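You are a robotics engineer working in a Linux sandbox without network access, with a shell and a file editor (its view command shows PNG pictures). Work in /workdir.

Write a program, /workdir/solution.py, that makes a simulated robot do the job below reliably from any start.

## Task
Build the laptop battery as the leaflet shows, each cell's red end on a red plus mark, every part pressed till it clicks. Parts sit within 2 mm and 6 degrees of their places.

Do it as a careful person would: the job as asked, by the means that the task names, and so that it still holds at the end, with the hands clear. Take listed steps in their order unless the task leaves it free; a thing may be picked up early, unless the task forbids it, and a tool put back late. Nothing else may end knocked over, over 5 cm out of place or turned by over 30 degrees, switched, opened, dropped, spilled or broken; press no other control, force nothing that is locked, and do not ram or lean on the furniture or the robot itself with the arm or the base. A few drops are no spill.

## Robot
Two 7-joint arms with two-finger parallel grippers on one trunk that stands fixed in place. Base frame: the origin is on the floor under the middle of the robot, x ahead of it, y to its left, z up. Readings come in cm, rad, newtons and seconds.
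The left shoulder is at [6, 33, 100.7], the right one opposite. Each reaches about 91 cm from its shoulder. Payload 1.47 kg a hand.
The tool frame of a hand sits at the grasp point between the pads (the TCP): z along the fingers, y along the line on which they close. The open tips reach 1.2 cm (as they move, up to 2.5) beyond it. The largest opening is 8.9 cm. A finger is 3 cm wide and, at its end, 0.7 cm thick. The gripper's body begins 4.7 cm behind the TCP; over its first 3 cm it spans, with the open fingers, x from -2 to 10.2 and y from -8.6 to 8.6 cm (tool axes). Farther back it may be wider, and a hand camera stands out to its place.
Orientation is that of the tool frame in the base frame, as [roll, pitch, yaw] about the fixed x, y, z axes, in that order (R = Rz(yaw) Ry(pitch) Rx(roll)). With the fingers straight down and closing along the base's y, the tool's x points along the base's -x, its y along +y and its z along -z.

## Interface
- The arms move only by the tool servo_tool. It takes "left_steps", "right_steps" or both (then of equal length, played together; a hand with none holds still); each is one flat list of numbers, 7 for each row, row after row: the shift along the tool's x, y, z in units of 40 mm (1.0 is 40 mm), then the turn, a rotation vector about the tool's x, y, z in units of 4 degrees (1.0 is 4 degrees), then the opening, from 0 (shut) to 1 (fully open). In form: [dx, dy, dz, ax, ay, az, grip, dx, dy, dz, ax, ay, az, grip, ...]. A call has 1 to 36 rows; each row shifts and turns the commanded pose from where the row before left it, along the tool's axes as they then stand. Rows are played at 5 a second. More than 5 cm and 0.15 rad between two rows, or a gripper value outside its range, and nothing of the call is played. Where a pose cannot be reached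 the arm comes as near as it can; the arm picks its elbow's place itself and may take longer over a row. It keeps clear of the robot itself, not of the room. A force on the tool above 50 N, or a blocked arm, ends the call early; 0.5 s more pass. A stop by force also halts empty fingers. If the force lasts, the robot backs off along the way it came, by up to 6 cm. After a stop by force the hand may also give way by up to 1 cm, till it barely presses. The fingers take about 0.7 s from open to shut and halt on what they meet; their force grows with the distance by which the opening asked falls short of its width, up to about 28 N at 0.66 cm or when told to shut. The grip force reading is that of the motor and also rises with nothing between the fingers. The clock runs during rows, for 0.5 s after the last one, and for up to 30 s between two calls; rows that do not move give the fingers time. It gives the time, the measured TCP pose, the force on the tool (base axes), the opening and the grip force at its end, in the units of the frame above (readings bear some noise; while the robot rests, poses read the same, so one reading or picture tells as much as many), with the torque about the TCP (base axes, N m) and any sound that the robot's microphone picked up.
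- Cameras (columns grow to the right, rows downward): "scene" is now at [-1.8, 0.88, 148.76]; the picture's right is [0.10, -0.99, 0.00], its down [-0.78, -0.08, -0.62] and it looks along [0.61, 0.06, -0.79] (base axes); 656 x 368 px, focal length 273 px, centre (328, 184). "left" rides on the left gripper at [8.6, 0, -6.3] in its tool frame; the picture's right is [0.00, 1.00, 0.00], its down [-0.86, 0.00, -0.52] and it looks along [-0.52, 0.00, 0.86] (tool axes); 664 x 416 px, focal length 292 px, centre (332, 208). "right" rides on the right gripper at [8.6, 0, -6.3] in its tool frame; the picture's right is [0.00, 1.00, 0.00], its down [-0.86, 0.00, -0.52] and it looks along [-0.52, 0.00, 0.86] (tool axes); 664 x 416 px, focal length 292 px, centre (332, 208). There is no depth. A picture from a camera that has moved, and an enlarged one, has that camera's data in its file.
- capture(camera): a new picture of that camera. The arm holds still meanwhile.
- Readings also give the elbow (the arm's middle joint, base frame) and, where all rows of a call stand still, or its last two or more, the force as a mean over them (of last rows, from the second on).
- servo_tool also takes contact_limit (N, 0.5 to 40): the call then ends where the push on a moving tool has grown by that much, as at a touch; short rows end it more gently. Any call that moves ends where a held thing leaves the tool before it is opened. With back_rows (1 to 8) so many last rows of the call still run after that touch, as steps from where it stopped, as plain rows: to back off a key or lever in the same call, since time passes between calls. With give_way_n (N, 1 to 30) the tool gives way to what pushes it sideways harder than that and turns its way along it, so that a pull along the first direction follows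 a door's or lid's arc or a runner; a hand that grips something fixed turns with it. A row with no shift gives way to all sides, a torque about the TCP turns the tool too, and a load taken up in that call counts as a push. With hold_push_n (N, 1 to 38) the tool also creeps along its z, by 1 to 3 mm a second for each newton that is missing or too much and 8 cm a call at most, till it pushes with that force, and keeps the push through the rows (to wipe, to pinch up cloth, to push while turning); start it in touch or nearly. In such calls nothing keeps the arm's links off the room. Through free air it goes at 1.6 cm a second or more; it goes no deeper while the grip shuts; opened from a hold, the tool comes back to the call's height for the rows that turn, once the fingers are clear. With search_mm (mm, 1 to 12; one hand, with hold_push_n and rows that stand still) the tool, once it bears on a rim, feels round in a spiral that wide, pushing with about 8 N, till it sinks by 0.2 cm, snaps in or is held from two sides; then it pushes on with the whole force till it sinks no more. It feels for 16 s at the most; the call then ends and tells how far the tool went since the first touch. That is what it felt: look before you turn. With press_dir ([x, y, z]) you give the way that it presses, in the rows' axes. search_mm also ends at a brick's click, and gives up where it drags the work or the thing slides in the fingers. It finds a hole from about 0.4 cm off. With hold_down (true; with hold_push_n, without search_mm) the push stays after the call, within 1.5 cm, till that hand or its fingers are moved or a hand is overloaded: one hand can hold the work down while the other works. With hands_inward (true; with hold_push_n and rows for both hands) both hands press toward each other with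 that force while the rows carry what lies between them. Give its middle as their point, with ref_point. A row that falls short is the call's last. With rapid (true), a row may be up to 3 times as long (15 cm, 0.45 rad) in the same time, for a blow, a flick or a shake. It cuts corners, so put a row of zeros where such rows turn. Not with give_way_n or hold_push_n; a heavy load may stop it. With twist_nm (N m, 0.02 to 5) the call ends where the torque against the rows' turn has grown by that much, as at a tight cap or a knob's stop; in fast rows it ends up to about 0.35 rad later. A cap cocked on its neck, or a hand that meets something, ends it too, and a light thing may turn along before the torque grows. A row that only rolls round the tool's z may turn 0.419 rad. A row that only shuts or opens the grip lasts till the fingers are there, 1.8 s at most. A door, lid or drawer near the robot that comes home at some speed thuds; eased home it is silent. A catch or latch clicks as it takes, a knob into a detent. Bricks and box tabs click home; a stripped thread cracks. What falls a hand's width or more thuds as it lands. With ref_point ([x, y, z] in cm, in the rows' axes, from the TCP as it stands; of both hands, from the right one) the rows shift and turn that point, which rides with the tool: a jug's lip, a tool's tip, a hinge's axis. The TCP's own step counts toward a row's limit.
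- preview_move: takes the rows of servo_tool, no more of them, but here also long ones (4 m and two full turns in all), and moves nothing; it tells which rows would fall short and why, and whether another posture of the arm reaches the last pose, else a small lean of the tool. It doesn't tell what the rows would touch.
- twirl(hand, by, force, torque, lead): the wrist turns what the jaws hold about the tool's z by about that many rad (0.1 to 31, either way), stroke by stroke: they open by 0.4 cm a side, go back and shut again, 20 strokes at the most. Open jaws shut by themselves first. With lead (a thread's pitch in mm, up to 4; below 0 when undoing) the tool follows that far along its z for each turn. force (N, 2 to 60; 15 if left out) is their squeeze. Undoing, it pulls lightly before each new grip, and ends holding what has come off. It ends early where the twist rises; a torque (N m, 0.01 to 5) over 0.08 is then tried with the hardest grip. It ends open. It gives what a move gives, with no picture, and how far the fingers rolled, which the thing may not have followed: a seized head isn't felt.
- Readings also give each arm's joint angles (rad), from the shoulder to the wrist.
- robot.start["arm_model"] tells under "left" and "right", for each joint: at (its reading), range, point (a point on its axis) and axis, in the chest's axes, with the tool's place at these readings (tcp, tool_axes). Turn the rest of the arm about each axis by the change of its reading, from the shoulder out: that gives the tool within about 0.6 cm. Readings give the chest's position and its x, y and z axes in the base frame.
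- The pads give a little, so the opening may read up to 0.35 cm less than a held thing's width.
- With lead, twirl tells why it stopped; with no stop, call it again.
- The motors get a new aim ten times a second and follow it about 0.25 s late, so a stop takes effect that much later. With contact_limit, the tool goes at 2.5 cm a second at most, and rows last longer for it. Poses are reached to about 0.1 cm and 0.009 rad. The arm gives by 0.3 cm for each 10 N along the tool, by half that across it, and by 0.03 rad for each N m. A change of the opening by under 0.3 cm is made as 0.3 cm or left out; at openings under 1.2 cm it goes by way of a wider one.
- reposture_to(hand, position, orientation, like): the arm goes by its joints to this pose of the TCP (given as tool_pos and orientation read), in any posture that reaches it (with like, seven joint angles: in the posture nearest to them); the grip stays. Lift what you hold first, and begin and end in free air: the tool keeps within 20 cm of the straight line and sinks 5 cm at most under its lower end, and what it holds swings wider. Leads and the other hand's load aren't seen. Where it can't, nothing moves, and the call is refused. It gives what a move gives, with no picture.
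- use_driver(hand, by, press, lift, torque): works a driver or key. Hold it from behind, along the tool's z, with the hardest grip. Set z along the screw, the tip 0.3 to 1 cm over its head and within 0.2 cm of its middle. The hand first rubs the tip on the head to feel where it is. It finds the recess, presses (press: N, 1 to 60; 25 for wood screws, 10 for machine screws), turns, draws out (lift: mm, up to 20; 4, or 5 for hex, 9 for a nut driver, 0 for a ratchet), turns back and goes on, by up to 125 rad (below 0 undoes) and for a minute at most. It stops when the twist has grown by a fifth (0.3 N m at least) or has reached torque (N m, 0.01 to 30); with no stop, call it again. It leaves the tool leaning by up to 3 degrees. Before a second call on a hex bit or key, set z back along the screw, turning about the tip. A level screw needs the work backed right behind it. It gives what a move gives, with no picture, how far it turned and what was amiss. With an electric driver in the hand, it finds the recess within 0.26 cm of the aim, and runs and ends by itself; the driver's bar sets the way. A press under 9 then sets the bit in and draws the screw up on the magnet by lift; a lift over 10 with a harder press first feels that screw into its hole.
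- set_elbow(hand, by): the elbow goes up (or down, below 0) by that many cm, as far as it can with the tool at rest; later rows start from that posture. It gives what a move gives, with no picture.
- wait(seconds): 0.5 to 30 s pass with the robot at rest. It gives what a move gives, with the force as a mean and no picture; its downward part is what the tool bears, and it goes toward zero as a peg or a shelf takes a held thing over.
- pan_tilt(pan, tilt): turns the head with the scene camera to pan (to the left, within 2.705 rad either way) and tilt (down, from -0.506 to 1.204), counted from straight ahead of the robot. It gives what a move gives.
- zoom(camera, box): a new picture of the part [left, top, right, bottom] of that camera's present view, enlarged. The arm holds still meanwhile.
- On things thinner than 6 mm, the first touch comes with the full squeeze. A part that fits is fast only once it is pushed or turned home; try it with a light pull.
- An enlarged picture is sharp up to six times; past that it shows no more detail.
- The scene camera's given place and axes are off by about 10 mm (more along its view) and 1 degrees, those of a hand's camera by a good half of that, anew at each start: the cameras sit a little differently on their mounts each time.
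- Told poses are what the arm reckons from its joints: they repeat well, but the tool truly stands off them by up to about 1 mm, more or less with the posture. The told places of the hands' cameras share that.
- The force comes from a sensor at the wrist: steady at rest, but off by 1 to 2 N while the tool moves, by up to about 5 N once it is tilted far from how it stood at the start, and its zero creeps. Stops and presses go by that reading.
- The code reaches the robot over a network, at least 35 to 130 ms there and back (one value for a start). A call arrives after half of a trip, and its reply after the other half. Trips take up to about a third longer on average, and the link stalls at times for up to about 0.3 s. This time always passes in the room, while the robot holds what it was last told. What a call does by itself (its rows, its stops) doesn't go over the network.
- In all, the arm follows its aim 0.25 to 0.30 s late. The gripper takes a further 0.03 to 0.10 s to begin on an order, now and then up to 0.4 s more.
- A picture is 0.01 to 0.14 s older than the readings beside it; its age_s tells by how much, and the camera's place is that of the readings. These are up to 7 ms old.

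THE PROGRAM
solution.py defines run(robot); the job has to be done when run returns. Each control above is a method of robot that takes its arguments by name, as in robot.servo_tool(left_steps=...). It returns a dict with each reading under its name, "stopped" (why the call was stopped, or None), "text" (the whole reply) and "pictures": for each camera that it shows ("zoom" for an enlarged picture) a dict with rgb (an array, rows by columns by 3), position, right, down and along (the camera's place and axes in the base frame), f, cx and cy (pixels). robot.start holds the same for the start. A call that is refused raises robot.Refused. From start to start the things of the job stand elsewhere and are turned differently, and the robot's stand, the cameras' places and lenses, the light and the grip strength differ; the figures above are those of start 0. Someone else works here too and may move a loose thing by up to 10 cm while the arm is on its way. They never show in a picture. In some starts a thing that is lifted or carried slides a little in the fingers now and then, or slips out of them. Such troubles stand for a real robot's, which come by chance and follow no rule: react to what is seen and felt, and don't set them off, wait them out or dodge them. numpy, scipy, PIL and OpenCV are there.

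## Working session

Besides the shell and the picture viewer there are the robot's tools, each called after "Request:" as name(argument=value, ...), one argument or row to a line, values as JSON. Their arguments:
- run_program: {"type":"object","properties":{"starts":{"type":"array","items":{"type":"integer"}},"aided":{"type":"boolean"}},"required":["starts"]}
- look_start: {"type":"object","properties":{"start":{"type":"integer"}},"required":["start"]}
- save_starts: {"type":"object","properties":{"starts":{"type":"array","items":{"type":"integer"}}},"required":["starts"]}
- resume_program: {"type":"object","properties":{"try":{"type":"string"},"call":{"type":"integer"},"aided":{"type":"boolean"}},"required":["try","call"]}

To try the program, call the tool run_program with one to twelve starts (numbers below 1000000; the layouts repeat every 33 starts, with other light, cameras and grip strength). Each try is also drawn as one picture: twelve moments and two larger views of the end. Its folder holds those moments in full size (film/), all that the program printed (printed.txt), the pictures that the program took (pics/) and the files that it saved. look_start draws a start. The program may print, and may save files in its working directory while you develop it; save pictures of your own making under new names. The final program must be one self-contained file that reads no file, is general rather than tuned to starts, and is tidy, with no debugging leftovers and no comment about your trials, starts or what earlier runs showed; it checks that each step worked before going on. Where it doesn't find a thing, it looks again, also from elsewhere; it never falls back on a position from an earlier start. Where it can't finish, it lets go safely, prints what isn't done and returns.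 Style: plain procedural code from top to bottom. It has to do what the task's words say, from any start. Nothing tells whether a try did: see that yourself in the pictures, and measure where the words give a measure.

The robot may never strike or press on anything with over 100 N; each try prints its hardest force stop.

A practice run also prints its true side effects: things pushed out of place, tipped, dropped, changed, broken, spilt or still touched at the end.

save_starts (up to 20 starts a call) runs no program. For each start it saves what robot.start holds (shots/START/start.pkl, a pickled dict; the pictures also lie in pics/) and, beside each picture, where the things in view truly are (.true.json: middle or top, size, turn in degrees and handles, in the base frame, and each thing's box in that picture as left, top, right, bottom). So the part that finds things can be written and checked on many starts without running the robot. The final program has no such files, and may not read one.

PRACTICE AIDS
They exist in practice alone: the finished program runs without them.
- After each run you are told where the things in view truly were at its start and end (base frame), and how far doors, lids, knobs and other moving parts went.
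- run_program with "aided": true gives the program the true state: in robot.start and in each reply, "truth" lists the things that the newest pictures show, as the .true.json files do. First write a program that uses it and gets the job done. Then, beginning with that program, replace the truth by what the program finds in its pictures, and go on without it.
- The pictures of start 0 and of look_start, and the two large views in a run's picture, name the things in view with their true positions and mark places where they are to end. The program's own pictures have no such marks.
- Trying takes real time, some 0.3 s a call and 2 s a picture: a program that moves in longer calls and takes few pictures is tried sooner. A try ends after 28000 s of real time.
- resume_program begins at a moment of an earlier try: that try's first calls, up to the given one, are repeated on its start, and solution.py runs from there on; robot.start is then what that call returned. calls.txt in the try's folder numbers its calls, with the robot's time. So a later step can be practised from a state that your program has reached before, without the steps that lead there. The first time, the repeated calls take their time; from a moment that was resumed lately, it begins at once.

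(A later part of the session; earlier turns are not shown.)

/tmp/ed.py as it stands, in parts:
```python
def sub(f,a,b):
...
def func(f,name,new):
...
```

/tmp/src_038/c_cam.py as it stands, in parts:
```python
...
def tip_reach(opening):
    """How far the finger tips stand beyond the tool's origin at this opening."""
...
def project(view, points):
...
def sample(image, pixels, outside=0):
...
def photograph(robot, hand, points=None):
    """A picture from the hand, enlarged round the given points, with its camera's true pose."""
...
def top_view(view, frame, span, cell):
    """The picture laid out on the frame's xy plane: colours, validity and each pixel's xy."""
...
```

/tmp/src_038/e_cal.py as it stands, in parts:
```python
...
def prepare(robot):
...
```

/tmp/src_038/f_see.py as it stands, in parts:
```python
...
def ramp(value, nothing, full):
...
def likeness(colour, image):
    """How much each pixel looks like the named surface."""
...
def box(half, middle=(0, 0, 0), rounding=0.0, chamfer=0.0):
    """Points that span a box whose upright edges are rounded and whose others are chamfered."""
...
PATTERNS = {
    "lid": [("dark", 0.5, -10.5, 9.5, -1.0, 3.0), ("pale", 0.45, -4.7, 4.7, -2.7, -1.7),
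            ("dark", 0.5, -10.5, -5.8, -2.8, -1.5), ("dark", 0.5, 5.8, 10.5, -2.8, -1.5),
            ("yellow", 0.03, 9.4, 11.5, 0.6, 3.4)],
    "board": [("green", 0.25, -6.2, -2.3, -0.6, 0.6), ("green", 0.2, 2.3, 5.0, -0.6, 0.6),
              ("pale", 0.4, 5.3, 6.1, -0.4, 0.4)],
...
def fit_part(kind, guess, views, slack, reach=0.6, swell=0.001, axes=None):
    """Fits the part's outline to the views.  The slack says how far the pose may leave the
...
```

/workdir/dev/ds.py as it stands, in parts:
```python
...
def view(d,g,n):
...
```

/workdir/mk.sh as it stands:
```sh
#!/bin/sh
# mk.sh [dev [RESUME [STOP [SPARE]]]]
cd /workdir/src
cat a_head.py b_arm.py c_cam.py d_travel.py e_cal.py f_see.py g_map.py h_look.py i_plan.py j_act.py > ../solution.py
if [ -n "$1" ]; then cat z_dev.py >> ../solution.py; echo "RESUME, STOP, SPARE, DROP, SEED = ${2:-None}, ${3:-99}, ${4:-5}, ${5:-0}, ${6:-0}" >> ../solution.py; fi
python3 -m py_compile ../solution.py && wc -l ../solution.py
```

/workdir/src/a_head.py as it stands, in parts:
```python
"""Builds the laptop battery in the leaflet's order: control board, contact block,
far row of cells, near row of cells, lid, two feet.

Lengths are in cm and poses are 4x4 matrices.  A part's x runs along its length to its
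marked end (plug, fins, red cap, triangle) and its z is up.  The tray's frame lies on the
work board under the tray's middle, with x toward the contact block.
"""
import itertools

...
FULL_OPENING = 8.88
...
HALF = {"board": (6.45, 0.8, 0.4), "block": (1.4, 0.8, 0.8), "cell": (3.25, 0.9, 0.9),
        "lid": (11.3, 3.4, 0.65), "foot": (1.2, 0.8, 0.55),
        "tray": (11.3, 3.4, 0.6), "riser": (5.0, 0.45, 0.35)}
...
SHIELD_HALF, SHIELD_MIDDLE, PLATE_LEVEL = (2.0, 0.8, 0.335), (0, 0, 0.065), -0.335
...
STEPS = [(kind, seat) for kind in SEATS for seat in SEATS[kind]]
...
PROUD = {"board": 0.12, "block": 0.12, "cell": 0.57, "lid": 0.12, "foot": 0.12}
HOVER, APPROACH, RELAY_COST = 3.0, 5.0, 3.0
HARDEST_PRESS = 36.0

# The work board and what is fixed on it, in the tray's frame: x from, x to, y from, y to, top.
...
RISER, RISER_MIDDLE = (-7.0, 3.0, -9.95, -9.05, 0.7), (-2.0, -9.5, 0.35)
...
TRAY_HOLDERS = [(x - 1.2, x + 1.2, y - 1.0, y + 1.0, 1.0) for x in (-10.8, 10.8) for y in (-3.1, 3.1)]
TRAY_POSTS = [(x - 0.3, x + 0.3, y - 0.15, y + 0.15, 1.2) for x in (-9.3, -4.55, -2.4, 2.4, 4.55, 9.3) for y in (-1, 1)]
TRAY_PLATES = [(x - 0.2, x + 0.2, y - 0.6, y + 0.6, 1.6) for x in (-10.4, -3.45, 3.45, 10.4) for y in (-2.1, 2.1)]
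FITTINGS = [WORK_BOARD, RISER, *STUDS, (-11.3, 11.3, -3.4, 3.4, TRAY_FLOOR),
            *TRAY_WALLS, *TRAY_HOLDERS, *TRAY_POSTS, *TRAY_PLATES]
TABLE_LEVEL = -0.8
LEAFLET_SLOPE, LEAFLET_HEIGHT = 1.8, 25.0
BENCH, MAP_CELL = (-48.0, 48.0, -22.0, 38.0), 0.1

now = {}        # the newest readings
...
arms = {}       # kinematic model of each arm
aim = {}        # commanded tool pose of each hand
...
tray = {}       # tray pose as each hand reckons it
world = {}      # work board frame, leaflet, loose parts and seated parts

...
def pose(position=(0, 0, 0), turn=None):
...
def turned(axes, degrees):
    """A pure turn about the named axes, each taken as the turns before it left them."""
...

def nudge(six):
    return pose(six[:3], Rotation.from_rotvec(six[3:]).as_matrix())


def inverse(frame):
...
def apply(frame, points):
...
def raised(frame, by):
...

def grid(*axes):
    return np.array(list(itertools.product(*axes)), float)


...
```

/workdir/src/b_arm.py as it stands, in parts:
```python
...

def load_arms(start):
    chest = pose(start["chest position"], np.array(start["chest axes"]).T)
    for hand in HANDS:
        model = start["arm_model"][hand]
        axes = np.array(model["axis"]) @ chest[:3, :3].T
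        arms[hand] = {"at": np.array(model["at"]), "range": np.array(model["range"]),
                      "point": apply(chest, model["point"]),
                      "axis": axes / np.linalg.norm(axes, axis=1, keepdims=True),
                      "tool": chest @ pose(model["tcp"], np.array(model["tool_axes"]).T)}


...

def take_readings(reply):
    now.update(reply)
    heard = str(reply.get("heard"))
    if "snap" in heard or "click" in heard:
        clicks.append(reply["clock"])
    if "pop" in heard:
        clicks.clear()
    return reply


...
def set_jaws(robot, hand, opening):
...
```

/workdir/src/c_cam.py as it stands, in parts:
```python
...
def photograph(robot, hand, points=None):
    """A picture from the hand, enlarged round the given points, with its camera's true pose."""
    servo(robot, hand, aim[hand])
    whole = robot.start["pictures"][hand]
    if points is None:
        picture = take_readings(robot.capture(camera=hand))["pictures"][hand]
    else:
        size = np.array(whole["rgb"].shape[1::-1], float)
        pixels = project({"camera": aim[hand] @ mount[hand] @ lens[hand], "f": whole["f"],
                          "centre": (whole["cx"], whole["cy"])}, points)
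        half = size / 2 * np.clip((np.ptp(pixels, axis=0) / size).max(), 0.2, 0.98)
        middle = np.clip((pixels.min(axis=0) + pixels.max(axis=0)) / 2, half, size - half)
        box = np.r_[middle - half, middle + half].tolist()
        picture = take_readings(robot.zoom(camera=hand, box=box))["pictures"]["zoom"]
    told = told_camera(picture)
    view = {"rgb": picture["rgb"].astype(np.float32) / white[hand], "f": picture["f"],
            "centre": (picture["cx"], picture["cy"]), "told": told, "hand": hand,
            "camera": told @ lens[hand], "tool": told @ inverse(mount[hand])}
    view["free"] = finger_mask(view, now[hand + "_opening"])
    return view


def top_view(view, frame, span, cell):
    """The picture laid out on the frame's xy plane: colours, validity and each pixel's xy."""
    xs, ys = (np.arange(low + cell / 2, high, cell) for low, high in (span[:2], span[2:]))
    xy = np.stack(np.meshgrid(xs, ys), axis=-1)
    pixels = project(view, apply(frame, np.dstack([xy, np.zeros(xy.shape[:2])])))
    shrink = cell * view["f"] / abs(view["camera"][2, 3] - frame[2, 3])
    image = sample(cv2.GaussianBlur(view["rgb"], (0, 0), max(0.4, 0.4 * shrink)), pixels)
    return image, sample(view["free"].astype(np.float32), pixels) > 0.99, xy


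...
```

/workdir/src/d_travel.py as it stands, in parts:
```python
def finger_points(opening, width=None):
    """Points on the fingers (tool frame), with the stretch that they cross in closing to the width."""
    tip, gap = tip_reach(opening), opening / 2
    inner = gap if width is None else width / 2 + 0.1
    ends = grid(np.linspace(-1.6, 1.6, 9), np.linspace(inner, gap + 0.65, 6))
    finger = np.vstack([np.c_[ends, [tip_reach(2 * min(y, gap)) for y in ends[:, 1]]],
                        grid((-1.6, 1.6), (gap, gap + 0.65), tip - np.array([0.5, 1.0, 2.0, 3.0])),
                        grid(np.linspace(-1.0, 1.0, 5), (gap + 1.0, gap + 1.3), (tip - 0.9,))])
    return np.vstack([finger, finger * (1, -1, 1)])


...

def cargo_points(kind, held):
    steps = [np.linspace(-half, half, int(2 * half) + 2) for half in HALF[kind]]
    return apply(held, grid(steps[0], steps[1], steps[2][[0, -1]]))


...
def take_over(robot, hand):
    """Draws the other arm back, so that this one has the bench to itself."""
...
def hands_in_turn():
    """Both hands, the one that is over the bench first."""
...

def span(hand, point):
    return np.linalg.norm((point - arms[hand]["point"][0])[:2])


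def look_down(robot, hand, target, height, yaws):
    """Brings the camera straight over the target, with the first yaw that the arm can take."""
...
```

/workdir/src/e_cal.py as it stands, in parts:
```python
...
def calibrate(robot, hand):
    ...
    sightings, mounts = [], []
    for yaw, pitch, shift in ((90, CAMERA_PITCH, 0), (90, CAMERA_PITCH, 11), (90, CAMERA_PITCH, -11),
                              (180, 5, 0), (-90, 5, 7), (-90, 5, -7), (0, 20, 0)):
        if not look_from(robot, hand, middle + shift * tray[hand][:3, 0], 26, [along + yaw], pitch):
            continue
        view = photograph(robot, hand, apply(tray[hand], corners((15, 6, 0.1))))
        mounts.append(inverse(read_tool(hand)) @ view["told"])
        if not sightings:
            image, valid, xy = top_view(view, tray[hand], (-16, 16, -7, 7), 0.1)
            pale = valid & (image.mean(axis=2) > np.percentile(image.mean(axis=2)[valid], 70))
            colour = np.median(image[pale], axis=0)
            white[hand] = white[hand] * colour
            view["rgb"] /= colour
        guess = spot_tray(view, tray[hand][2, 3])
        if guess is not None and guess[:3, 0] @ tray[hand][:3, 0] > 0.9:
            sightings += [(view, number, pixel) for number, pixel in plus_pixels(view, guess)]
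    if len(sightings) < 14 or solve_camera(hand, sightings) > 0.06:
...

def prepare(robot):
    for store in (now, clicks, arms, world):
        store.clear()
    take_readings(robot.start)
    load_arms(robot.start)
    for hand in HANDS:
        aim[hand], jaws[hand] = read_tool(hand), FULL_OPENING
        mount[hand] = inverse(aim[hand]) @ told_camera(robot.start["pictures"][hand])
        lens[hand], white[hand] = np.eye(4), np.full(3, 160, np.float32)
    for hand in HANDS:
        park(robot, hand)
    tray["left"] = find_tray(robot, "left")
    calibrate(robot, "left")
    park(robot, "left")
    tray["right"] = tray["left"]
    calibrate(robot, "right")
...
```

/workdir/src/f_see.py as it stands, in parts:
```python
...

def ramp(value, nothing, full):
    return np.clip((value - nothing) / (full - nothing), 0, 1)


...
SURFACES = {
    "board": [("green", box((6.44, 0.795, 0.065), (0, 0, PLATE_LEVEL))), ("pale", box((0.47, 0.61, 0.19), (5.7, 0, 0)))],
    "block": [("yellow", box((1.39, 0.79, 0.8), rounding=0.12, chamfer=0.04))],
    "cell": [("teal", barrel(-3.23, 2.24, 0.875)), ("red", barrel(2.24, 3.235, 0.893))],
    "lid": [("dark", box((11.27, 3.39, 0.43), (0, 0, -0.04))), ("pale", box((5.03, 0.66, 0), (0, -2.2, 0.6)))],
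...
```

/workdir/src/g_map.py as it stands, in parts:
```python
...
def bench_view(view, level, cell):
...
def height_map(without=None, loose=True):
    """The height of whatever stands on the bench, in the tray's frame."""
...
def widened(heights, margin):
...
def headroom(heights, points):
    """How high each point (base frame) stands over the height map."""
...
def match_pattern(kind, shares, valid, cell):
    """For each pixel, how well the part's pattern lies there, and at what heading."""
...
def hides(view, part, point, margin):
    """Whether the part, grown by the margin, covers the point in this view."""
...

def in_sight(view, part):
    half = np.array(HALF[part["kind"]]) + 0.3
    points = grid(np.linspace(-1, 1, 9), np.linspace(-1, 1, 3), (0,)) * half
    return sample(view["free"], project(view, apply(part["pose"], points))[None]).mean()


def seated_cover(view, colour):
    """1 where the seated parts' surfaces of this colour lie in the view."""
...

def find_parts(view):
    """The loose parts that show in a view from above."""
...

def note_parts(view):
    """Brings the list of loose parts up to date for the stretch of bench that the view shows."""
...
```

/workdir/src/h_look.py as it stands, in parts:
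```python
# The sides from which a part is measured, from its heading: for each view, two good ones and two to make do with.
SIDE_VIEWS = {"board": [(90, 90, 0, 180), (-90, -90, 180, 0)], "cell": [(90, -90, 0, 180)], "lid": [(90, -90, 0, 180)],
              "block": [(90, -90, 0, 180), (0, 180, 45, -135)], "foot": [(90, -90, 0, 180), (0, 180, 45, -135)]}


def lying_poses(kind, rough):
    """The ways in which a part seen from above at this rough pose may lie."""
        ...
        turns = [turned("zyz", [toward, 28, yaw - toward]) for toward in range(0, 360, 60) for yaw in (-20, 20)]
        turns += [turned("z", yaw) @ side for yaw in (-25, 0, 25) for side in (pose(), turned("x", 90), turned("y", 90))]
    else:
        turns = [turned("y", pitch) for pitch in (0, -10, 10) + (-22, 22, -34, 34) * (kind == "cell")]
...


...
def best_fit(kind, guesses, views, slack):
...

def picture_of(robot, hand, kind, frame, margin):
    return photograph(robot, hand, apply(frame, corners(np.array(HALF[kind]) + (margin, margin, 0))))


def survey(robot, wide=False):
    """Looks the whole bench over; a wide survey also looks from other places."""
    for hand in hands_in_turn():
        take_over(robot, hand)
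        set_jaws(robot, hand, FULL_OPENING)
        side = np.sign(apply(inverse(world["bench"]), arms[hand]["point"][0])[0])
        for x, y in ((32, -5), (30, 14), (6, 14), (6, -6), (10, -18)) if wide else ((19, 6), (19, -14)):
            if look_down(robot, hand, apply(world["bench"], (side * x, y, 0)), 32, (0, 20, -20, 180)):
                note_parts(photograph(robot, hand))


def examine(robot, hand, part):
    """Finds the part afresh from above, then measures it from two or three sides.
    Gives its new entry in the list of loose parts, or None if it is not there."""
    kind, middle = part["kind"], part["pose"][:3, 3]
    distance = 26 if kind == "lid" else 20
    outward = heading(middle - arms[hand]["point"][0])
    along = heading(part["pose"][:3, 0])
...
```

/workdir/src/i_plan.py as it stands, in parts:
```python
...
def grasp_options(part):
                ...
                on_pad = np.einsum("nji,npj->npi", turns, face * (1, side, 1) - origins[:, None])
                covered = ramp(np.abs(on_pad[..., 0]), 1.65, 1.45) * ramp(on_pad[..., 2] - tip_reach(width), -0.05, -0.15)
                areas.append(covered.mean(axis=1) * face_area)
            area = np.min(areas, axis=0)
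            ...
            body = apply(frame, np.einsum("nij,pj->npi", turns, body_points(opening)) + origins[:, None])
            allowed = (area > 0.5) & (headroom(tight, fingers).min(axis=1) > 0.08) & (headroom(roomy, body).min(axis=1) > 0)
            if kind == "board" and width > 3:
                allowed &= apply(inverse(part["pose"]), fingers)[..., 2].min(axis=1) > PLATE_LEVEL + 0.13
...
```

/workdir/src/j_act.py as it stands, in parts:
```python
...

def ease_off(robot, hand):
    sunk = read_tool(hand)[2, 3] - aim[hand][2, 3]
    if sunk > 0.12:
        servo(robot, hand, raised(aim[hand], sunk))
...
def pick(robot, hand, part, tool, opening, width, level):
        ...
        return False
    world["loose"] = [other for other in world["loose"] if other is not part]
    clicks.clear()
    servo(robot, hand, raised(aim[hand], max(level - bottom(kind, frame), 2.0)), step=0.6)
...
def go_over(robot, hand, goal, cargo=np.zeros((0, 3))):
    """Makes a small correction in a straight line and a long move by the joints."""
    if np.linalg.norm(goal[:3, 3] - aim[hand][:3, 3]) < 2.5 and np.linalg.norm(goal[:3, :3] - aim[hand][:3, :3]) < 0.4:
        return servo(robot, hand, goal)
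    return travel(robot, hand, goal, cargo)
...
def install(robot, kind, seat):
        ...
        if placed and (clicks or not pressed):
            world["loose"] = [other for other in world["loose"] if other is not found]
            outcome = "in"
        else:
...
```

```bash
cd /tmp && cat > /tmp/e3.py <<'EOF'
from ed import *
func('h_look.py','survey','''
def survey(robot, wide=False):
    """Looks the whole bench over; a wide survey also looks from other places."""
    known, views = list(world["loose"]), []
    for hand in hands_in_turn():
        take_over(robot, hand)
        set_jaws(robot, hand, FULL_OPENING)
        side = np.sign(apply(inverse(world["bench"]), arms[hand]["point"][0])[0])
        for x, y in ((32, -5), (30, 14), (6, 14), (6, -6), (10, -18)) if wide else ((19, 6), (19, -14)):
            if look_down(robot, hand, apply(world["bench"], (side * x, y, 0)), 32, (0, 20, -20, 180)):
                views.append(photograph(robot, hand))
                note_parts(views[-1])
    # What was nearly all in sight and did not show again is gone.
    for old in known:
        if any(in_sight(view, old) > 0.85 for view in views):
            forget(old)
''')
sub('g_map.py','''def note_parts(view):''','''def forget(part):
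    world["loose"] = [other for other in world["loose"] if other is not part]


def note_parts(view):''')
sub('j_act.py','''    world["loose"] = [other for other in world["loose"] if other is not part]
''','''    forget(part)
''')
sub('j_act.py','''            world["loose"] = [other for other in world["loose"] if other is not found]
''','''            forget(found)
''')
EOF
python3 /tmp/e3.py; cd /workdir; ./mk.sh dev "[('039_start75',5,650)]" 1 6
```

```text
1640 ../solution.py
```

Request:
resume_program(
  try="039_start75",
  call=650,
  aided=true,
)

```text
start 75: the program ran to its end; ended at 1196 s after 94 calls; force stops 0; side effects: none; picture: runs/044_start75/film.png
truly, at the start (base frame, cm): control board middle [42.0, 14.0, 75.9], turned -90.0 degrees; yellow contact block middle [47.5, -7.1, 75.6], turned -86.0 degrees; battery cell middle [40.5, 23.9, 75.7], turned -167.0 degrees; battery cell middle [58.3, -16.7, 75.7], turned 104.0 degrees; battery cell middle [62.3, 39.8, 75.7], turned -168.0 degrees; battery cell middle [63.0, -8.7, 75.7], turned -28.0 degrees; battery cell middle [38.1, 33.9, 75.7], turned 21.0 degrees; battery cell middle [42.8, -14.6, 75.7], turned -54.0 degrees; battery lid middle [62.0, 9.2, 75.9], turned 88.0 degrees; grey battery foot middle [43.0, 44.8, 75.3], turned 70.0 degrees; grey battery foot middle [37.1, 0.9, 75.3], turned -68.0 degrees; battery shell middle [51.5, 12.0, 75.6], turned -90.0 degrees; battery work board middle [49.5, 12.0, 74.7], turned -90.0 degrees; battery leaflet middle [82.4, 6.4, 87.3], turned -83.0 degrees; purple cloth middle [72.5, 66.0, 75.4], its own corners [[60.8, 71.1, 75.2], [63.0, 60.1, 74.1], [77.6, 56.2, 74.1], [81.4, 77.1, 74.1]], 34% lying open
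truly, at the end (base frame, cm): control board middle [51.5, 13.4, 75.5], turned -90.0 degrees; yellow contact block middle [51.5, 1.5, 75.9], turned -91.0 degrees; battery cell middle [53.6, 18.9, 76.1], turned -90.0 degrees; battery cell middle [53.6, 5.1, 76.1], turned -90.0 degrees; battery cell middle [62.3, 39.7, 75.7], turned -168.0 degrees; battery cell middle [63.1, -8.6, 75.7], turned -28.0 degrees; battery cell middle [49.4, 18.9, 76.1], turned -90.0 degrees; battery cell middle [53.6, 12.0, 76.1], turned -90.0 degrees; battery lid middle [62.0, 9.2, 75.9], turned 88.0 degrees; grey battery foot middle [43.0, 44.8, 75.3], turned 70.0 degrees; grey battery foot middle [37.1, 0.9, 75.3], turned -68.0 degrees; battery work board middle [49.5, 12.0, 74.7], turned -90.0 degrees; battery shell middle [51.5, 12.0, 75.6], turned -90.0 degrees
resume ('039_start75', 5, 650) 1031.5 1031.5
Not done: cell, cell, lid, foot, foot
```

```bash
cd /workdir; for r in runs/044_*; do echo $r; cut -c1-160 $r/say.txt; done
```

```text
runs/044_start75
[1032] == step 5 cell call 650
[1045] examine left cell [43.2, 3.1, 75.6] v3 ERR [0.0, 0.11, -0.12] yaw 0 tilt 141/0 sh 0.80
[1045]  plan left w1.8 gap0.6 lean0 roll0 tip[-0.0, -0.0, -0.32]
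[1065]  pick ok sh 0.86 shift [-0.0, 0.01, 0.01] open 1.84 None
[1073]   feel True over seat [0.02, -0.02, 0.54] [1.1, 0.4, -0.2]
[1076]  insert AMISS
[1100] SURVEY False ce fo li ce ce fo 
[1118] examine left cell [43.5, 2.9, 75.6] v11 ERR [-0.01, 0.12, -0.08] yaw -0 tilt 137/0 sh 0.84
[1118]  plan left w1.8 gap0.6 lean0 roll0 tip[-0.0, 0.0, -0.32]
[1137]  pick ok sh 0.87 shift [-0.02, 0.03, 0.0] open 1.84 None
[1153]    repost glide True before 0.27 after 0.02
[1155]  held v12 [-0.24, -0.02, 0.06] [-0.0, -0.2, 0.1] sh 0.76/0.77 ERR [-0.04, 0.1, -0.06] yaw 0 tilt 137/0 off [-0.02, 0.11, -0.02]
[1161]   feel True over seat [0.02, -0.0, 0.55] [1.7, 0.5, -0.1]
[1164]  insert in
[1171]   feel True over seat [0.02, -0.02, 0.55] [0.9, 0.9, 0.5]
[1177]   press clicked [[-1.0, 0.0, 6.0], [0.0, -0.0, 6.0], [-0.0, 1.0, 5.0]]
[1191]  check v14 True [-0.05, -0.01, 0.19] [0.0, 0.4, 0.3] sh 0.70 ERR [-0.02, 0.22, 0.07] yaw 0 tilt 128/0
[1196] real 211 s, cpu 21 {'reposture_to': [19.0, 68.0], 'servo_tool': [60.0, 108.0], 'capture': [6.0, 6.0], 'zoom': [9.0, 8.0]}
```

```bash
cd /workdir; cp -r src /tmp/src_044; ./mk.sh; awk 'length>118 {print FILENAME": "FNR": "length}' src/[a-j]_*.py; python3 - <<'EOF'
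import re,ast
s=open('/workdir/solution.py').read(); t=ast.parse(s)
names=[]
for n in t.body:
    if isinstance(n,ast.FunctionDef): names.append(n.name)
    elif isinstance(n,ast.Assign):
        for x in ast.walk(n.targets[0]):
            if isinstance(x,ast.Name): names.append(x.id)
    elif isinstance(n,(ast.Import,ast.ImportFrom)): names+= [a.asname or a.name for a in n.names]
for k in names:
    c=len(re.findall(r'\b%s\b'%k,s))
    if c<2: print('unused',k)
top=set(names)
for n in t.body:
    if isinstance(n,ast.FunctionDef):
        loc={x.id for x in ast.walk(n) if isinstance(x,ast.Name) and isinstance(x.ctx,ast.Store)}|{a.arg for a in n.args.args}
        used={x.id for x in ast.walk(n) if isinstance(x,ast.Name) and isinstance(x.ctx,ast.Load)}
        if loc&top: print('shadow',n.name,loc&top)
        if loc-used-{'_'}: print('unusedlocal',n.name,loc-used)
        if not ast.get_docstring(n) and n.end_lineno-n.lineno>5: print('nodoc',n.name)
EOF
grep -n "^# ---" solution.py; python3 -c "import pyflakes" ; python3 -c "import pycodestyle"
```

```text
1509 ../solution.py
src/a_head.py: 57: 120
src/f_see.py: 42: 121
src/h_look.py: 2: 119
src/h_look.py: 11: 121
src/i_plan.py: 99: 122
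src/i_plan.py: 104: 124
src/j_act.py: 126: 119
unused run
nodoc load_arms
nodoc take_readings
shadow photograph {'box'}
shadow top_view {'span'}
unusedlocal calibrate {'xy'}
nodoc prepare
nodoc run
77:# ---------------------------------------------------------------- poses
129:# ---------------------------------------------------------------- arm kinematics
188:# ---------------------------------------------------------------- moving
265:# ---------------------------------------------------------------- pictures
454:# ---------------------------------------------------------------- tray and camera calibration
598:# ---------------------------------------------------------------- seeing the parts
740:# ---------------------------------------------------------------- what lies on the bench
1041:# ---------------------------------------------------------------- choosing a grasp
1215:# ---------------------------------------------------------------- handling a part
1401:# ---------------------------------------------------------------- the steps of the leafletTraceback (most recent call last):
  File "<string>", line 1, in <module>
    import pyflakes
ModuleNotFoundError: No module named 'pyflakes'
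Traceback (most recent call last):
  File "<string>", line 1, in <module>
    import pycodestyle
ModuleNotFoundError: No module named 'pycodestyle'
```

```bash
cd /tmp && cat > /tmp/e4.py <<'EOF'
from ed import *
sub('a_head.py','''far row of cells, near row of cells, lid, two feet.

''','''far row of cells, near row of cells, lid, two feet.

Both hand cameras are first calibrated on the tray's plus marks.  Each part is then found,
measured from several sides, taken, measured again in the hand, lowered into its seat, pressed
till it clicks and looked at there.  A part that has moved or fallen is looked for again.

''')
sub('a_head.py','''TRAY_POSTS = [(x - 0.3, x + 0.3, y - 0.15, y + 0.15, 1.2) for x in (-9.3, -4.55, -2.4, 2.4, 4.55, 9.3) for y in (-1, 1)]
TRAY_PLATES = [(x - 0.2, x + 0.2, y - 0.6, y + 0.6, 1.6) for x in (-10.4, -3.45, 3.45, 10.4) for y in (-2.1, 2.1)]
''','''TRAY_POSTS = [(x - 0.3, x + 0.3, y - 0.15, y + 0.15, 1.2)
              for x in (-9.3, -4.55, -2.4, 2.4, 4.55, 9.3) for y in (-1, 1)]
TRAY_PLATES = [(x - 0.2, x + 0.2, y - 0.6, y + 0.6, 1.6)
               for x in (-10.4, -3.45, 3.45, 10.4) for y in (-2.1, 2.1)]
''')
sub('a_head.py','''HOVER, APPROACH, RELAY_COST = 3.0, 5.0, 3.0
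HARDEST_PRESS = 36.0
''','''HOVER, APPROACH = 3.0, 5.0
HARDEST_PRESS = 36.0
# What it adds to a grasp's cost if the part has to be set down and taken anew.
RELAY_COST = 3.0
''')
sub('a_head.py','''LEAFLET_SLOPE, LEAFLET_HEIGHT = 1.8, 25.0
BENCH,''','''LEAFLET_SLOPE, LEAFLET_HEIGHT = 1.8, 25.0
# The stretch of the bench that is mapped, and the size of the map's cells.
BENCH,''')
sub('a_head.py','''world = {}      # work board frame, leaflet, loose parts and seated parts''','''world = {}      # bench frame, leaflet, hand at work, loose and seated parts, missed grasps, laid poses''')
sub('a_head.py','''def nudge(six):
''','''def nudge(six):
    """The pose made of a shift and a rotation vector."""
''')
sub('a_head.py','''def grid(*axes):
''','''def grid(*axes):
    """Every combination of the given values, one to a row."""
''')
sub('b_arm.py','''def load_arms(start):
''','''def load_arms(start):
    """Puts each arm's joint axes into the base frame."""
''')
sub('b_arm.py','''def take_readings(reply):
''','''def take_readings(reply):
    """Keeps the reply's readings, and notes a part clicking home or popping out again."""
''')
sub('c_cam.py','''        box = np.r_[middle - half, middle + half].tolist()
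        picture = take_readings(robot.zoom(camera=hand, box=box))["pictures"]["zoom"]''','''        window = np.r_[middle - half, middle + half].tolist()
        picture = take_readings(robot.zoom(camera=hand, box=window))["pictures"]["zoom"]''')
sub('c_cam.py','''def top_view(view, frame, span, cell):''','''def top_view(view, frame, area, cell):''')
sub('c_cam.py','''(span[:2], span[2:])''','''(area[:2], area[2:])''')
sub('d_travel.py','''def finger_points(opening, width=None):''','''# ---------------------------------------------------------------- travelling over the bench

def finger_points(opening, width=None):''')
sub('d_travel.py','''def cargo_points(kind, held):
''','''def cargo_points(kind, held):
    """Points on the held part, in the tool's frame."""
''')
sub('d_travel.py','''def span(hand, point):
''','''def span(hand, point):
    """How far the point lies from the shoulder, seen from above."""
''')
sub('e_cal.py','''            image, valid, xy = top_view(view, tray[hand], (-16''','''            image, valid, _ = top_view(view, tray[hand], (-16''')
sub('e_cal.py','''def prepare(robot):
''','''def prepare(robot):
    """Finds the tray and calibrates both hands on it."""
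''')
sub('f_see.py','''    "board": [("green", box((6.44, 0.795, 0.065), (0, 0, PLATE_LEVEL))), ("pale", box((0.47, 0.61, 0.19), (5.7, 0, 0)))],
''','''    "board": [("green", box((6.44, 0.795, 0.065), (0, 0, PLATE_LEVEL))),
              ("pale", box((0.47, 0.61, 0.19), (5.7, 0, 0)))],
''')
sub('f_see.py','''def ramp(value, nothing, full):
''','''def ramp(value, nothing, full):
    """Rises from 0 to 1 as the value goes from nothing to full."""
''')
sub('h_look.py','''# The sides from which a part is measured, from its heading: for each view, two good ones and two to make do with.
SIDE_VIEWS = {"board": [(90, 90, 0, 180), (-90, -90, 180, 0)], "cell": [(90, -90, 0, 180)], "lid": [(90, -90, 0, 180)],
              "block": [(90, -90, 0, 180), (0, 180, 45, -135)], "foot": [(90, -90, 0, 180), (0, 180, 45, -135)]}
''','''# ---------------------------------------------------------------- measuring a loose part

# The sides from which a part is seen, counted from its heading: for each view, two good ones
# and two to make do with.
SIDE_VIEWS = {"board": [(90, 90, 0, 180), (-90, -90, 180, 0)],
              "block": [(90, -90, 0, 180), (0, 180, 45, -135)],
              "cell": [(90, -90, 0, 180)],
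              "lid": [(90, -90, 0, 180)],
              "foot": [(90, -90, 0, 180), (0, 180, 45, -135)]}
''')
sub('h_look.py','''        turns += [turned("z", yaw) @ side for yaw in (-25, 0, 25) for side in (pose(), turned("x", 90), turned("y", 90))]
''','''        sides = (pose(), turned("x", 90), turned("y", 90))
        turns += [turned("z", yaw) @ side for yaw in (-25, 0, 25) for side in sides]
''')
sub('h_look.py','''def picture_of(robot, hand, kind, frame, margin):
''','''def picture_of(robot, hand, kind, frame, margin):
    """A picture enlarged round the part."""
''')
sub('i_plan.py','''                covered = ramp(np.abs(on_pad[..., 0]), 1.65, 1.45) * ramp(on_pad[..., 2] - tip_reach(width), -0.05, -0.15)
''','''                beyond = on_pad[..., 2] - tip_reach(width)
                covered = ramp(np.abs(on_pad[..., 0]), 1.65, 1.45) * ramp(beyond, -0.05, -0.15)
''')
sub('i_plan.py','''            allowed = (area > 0.5) & (headroom(tight, fingers).min(axis=1) > 0.08) & (headroom(roomy, body).min(axis=1) > 0)
''','''            clear = (headroom(tight, fingers).min(axis=1) > 0.08) & (headroom(roomy, body).min(axis=1) > 0)
            allowed = clear & (area > 0.5)
''')
sub('j_act.py','''    if np.linalg.norm(goal[:3, 3] - aim[hand][:3, 3]) < 2.5 and np.linalg.norm(goal[:3, :3] - aim[hand][:3, :3]) < 0.4:
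''','''    change = goal - aim[hand]
    if np.linalg.norm(change[:3, 3]) < 2.5 and np.linalg.norm(change[:3, :3]) < 0.4:
''')
sub('j_act.py','''def ease_off(robot, hand):
''','''def ease_off(robot, hand):
    """Takes the push off what the hand bears on."""
''')
sub('g_map.py','''def in_sight(view, part):
''','''def in_sight(view, part):
    """The share of the part that lies in the picture and free of the fingers."""
''')
func('g_map.py','find_parts','''
def colour_shares(view, image, valid, spots, on_board, cell):
    """For each colour in the parts' patterns, how much of it each pixel of a bench view has."""
    shares = {colour: likeness(colour, image) * valid for pattern in PATTERNS.values() for colour, *_ in pattern}
    # Colours that the seated parts account for are only half as telling of a loose cell.
    for colour in ("teal", "red"):
        shares[colour] *= 1 - 0.5 * sample(seated_cover(view, colour), project(view, spots))

    # The feet differ from the work board by a faint tint only, so the board's own tint is taken out.
    bare = valid & on_board & (np.ptp(image, axis=2) < 0.04 * image[..., 1])
    weight = bare[..., None] + np.full(3, 1e-3, np.float32)
    tint = cv2.GaussianBlur(np.where(bare[..., None], image, 1) * weight, (0, 0), 4 / cell)
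    evened = image * cv2.GaussianBlur(weight, (0, 0), 4 / cell) / tint
    shares["grey"] = ramp(likeness("grey", evened), 0.42, 0.72) * ramp(evened[..., 1], 0.45, 0.55) * valid
    return shares


def accounted_for(view, kind, spot, found):
    """Whether what looks like a part of this kind at the spot belongs to something else."""
    others = [part for part in found if kind in (part["kind"], "foot")]
    others += [part for part in world["seated"] if part["kind"] == kind == "foot"]
    if kind != STEPS[len(world["seated"])][0]:
        # Only a part of the kind in work can have come to lie on the tray.
        others.append({"kind": "tray", "pose": raised(world["bench"], HALF["tray"][2])})
    if kind == "foot" and hides(view, {"kind": "riser", "pose": world["bench"] @ pose(RISER_MIDDLE)}, spot, 0.35):
        return True
    return any(hides(view, other, spot, 0.3 if other["kind"] == kind else 0.7) for other in others)


def find_parts(view):
    """The loose parts that show in a view from above."""
    cell, level = 0.25, 1.0
    image, valid, xy = bench_view(view, level, cell)
    valid &= xy[..., 1] < np.interp(xy[..., 0], np.linspace(*BENCH[:2], len(world["leaflet"])), world["leaflet"]) + 1
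    left, top, width, height = cv2.boundingRect(valid.astype(np.uint8))
    image, valid, xy = (array[top:top + height, left:left + width] for array in (image, valid, xy))
    spots = apply(world["bench"], np.dstack([xy, np.full(valid.shape, level)]))
    ground = spots[..., 2] - headroom(widened(height_map(loose=False), 0.4), spots)
    shares = colour_shares(view, image, valid, spots, np.abs(ground - world["bench"][2, 3]) < 0.2, cell)

    eye, found = view["camera"][:3, 3], []
    unseated = {kind for kind, _ in STEPS[len(world["seated"]):]}
    for kind in [kind for kind in PATTERNS if kind in unseated]:
        scores, headings = match_pattern(kind, shares, valid, cell)
        highest = scores == cv2.dilate(scores, np.ones((5, 5), np.uint8))
        peaks = np.argwhere(highest & (scores > (0.15 if kind == "cell" else 0)))
        for peak in sorted(map(tuple, peaks), key=lambda peak: -scores[peak]):
            spot = spots[peak]
            if accounted_for(view, kind, spot, found):
                continue
            middle = eye + (spot - eye) * (ground[peak] + HALF[kind][2] - eye[2]) / (spot[2] - eye[2])
            guess = pose(middle, world["bench"][:3, :3]) @ turned("z", headings[peak])
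            if kind != "lid":
                fitted, share = fit_part(kind, guess, [view], (1, 1, 0.05, 0.5, 0.5, 20))
                found.append({"kind": kind, "pose": fitted if share > 0.4 else guess})
                continue
            # Other dark patches can pass for the lid, so its outline has to fit well.
            fitted, share = best_fit(kind, lying_poses(kind, guess), [view], (1, 1, 0.05, 1, 0.5, 20))
            if share > 0.44:
                found.append({"kind": kind, "pose": fitted})
                break
    return [part for part in found if in_sight(view, part) > 0.85]
''')
EOF
python3 /tmp/e4.py; cd /workdir; ./mk.sh; awk 'length>118 {print FILENAME": "FNR": "length}' src/[a-j]_*.py; python3 /tmp/t10.py 039_start69 6 99 100 103 108; python3 /tmp/t13.py | head -4
```

```text
1552 ../solution.py
99 survey/w T [([-19.3, 13.1, 0.9], 149), ([-2.2, 0.1, 2.0], 178)] 
    F [([-19.5, 13.2, 0.9], 330), ([-2.3, 0.2, 2.0], 357)] [0.44 0.43 0.05]
100 survey/w T [([-19.3, 13.1, 0.9], 149), ([-2.2, 0.1, 2.0], 178)] 
    F [([-2.3, 0.3, 2.0], 357)] [0.41 0.02 0.01]
103 examine/w T [([-19.3, 13.1, 0.9], 149), ([-2.2, 0.1, 2.0], 178)] 
    F [([-2.2, 0.1, 2.0], 358)] [0.42 0.03]
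108 examine/w T [([-19.3, 13.1, 0.9], 149), ([-2.2, 0.1, 2.0], 178)] 
    F [([-2.2, 0.1, 2.0], 358)] [0.42 0.04]
039_start66 1 [[1.0, 0.01, 0.0, -1.33], [-0.01, 1.0, -0.01, -4.33], [-0.0, 0.01, 1.0, 0.36]] 0.59 3.1s ERR [ 0.06  0.04 -0.05]
8
   left w 4.00 o 5.20 lean 1 tip [-1.34 -5.38  0.15] in part [ 0.   -1.05 -0.2 ] [[0.0, 0.0, 0.0], [0.4, 5.0, 0.0], [0.8, -5.0, 0.0]] 0 4.5s
039_start66 1 [[1.0, 0.01, 0.0, -1.33], [-0.01, 1.0, -0.03, -4.35], [-0.0, 0.03, 1.0, 0.38]] 0.57 3.2s ERR [ 0.04  0.04 -0.03]
```

```bash
cd /workdir; cp -r src /tmp/src_045; ./mk.sh dev None 99 25 0.5 3
```

```text
1683 ../solution.py
```

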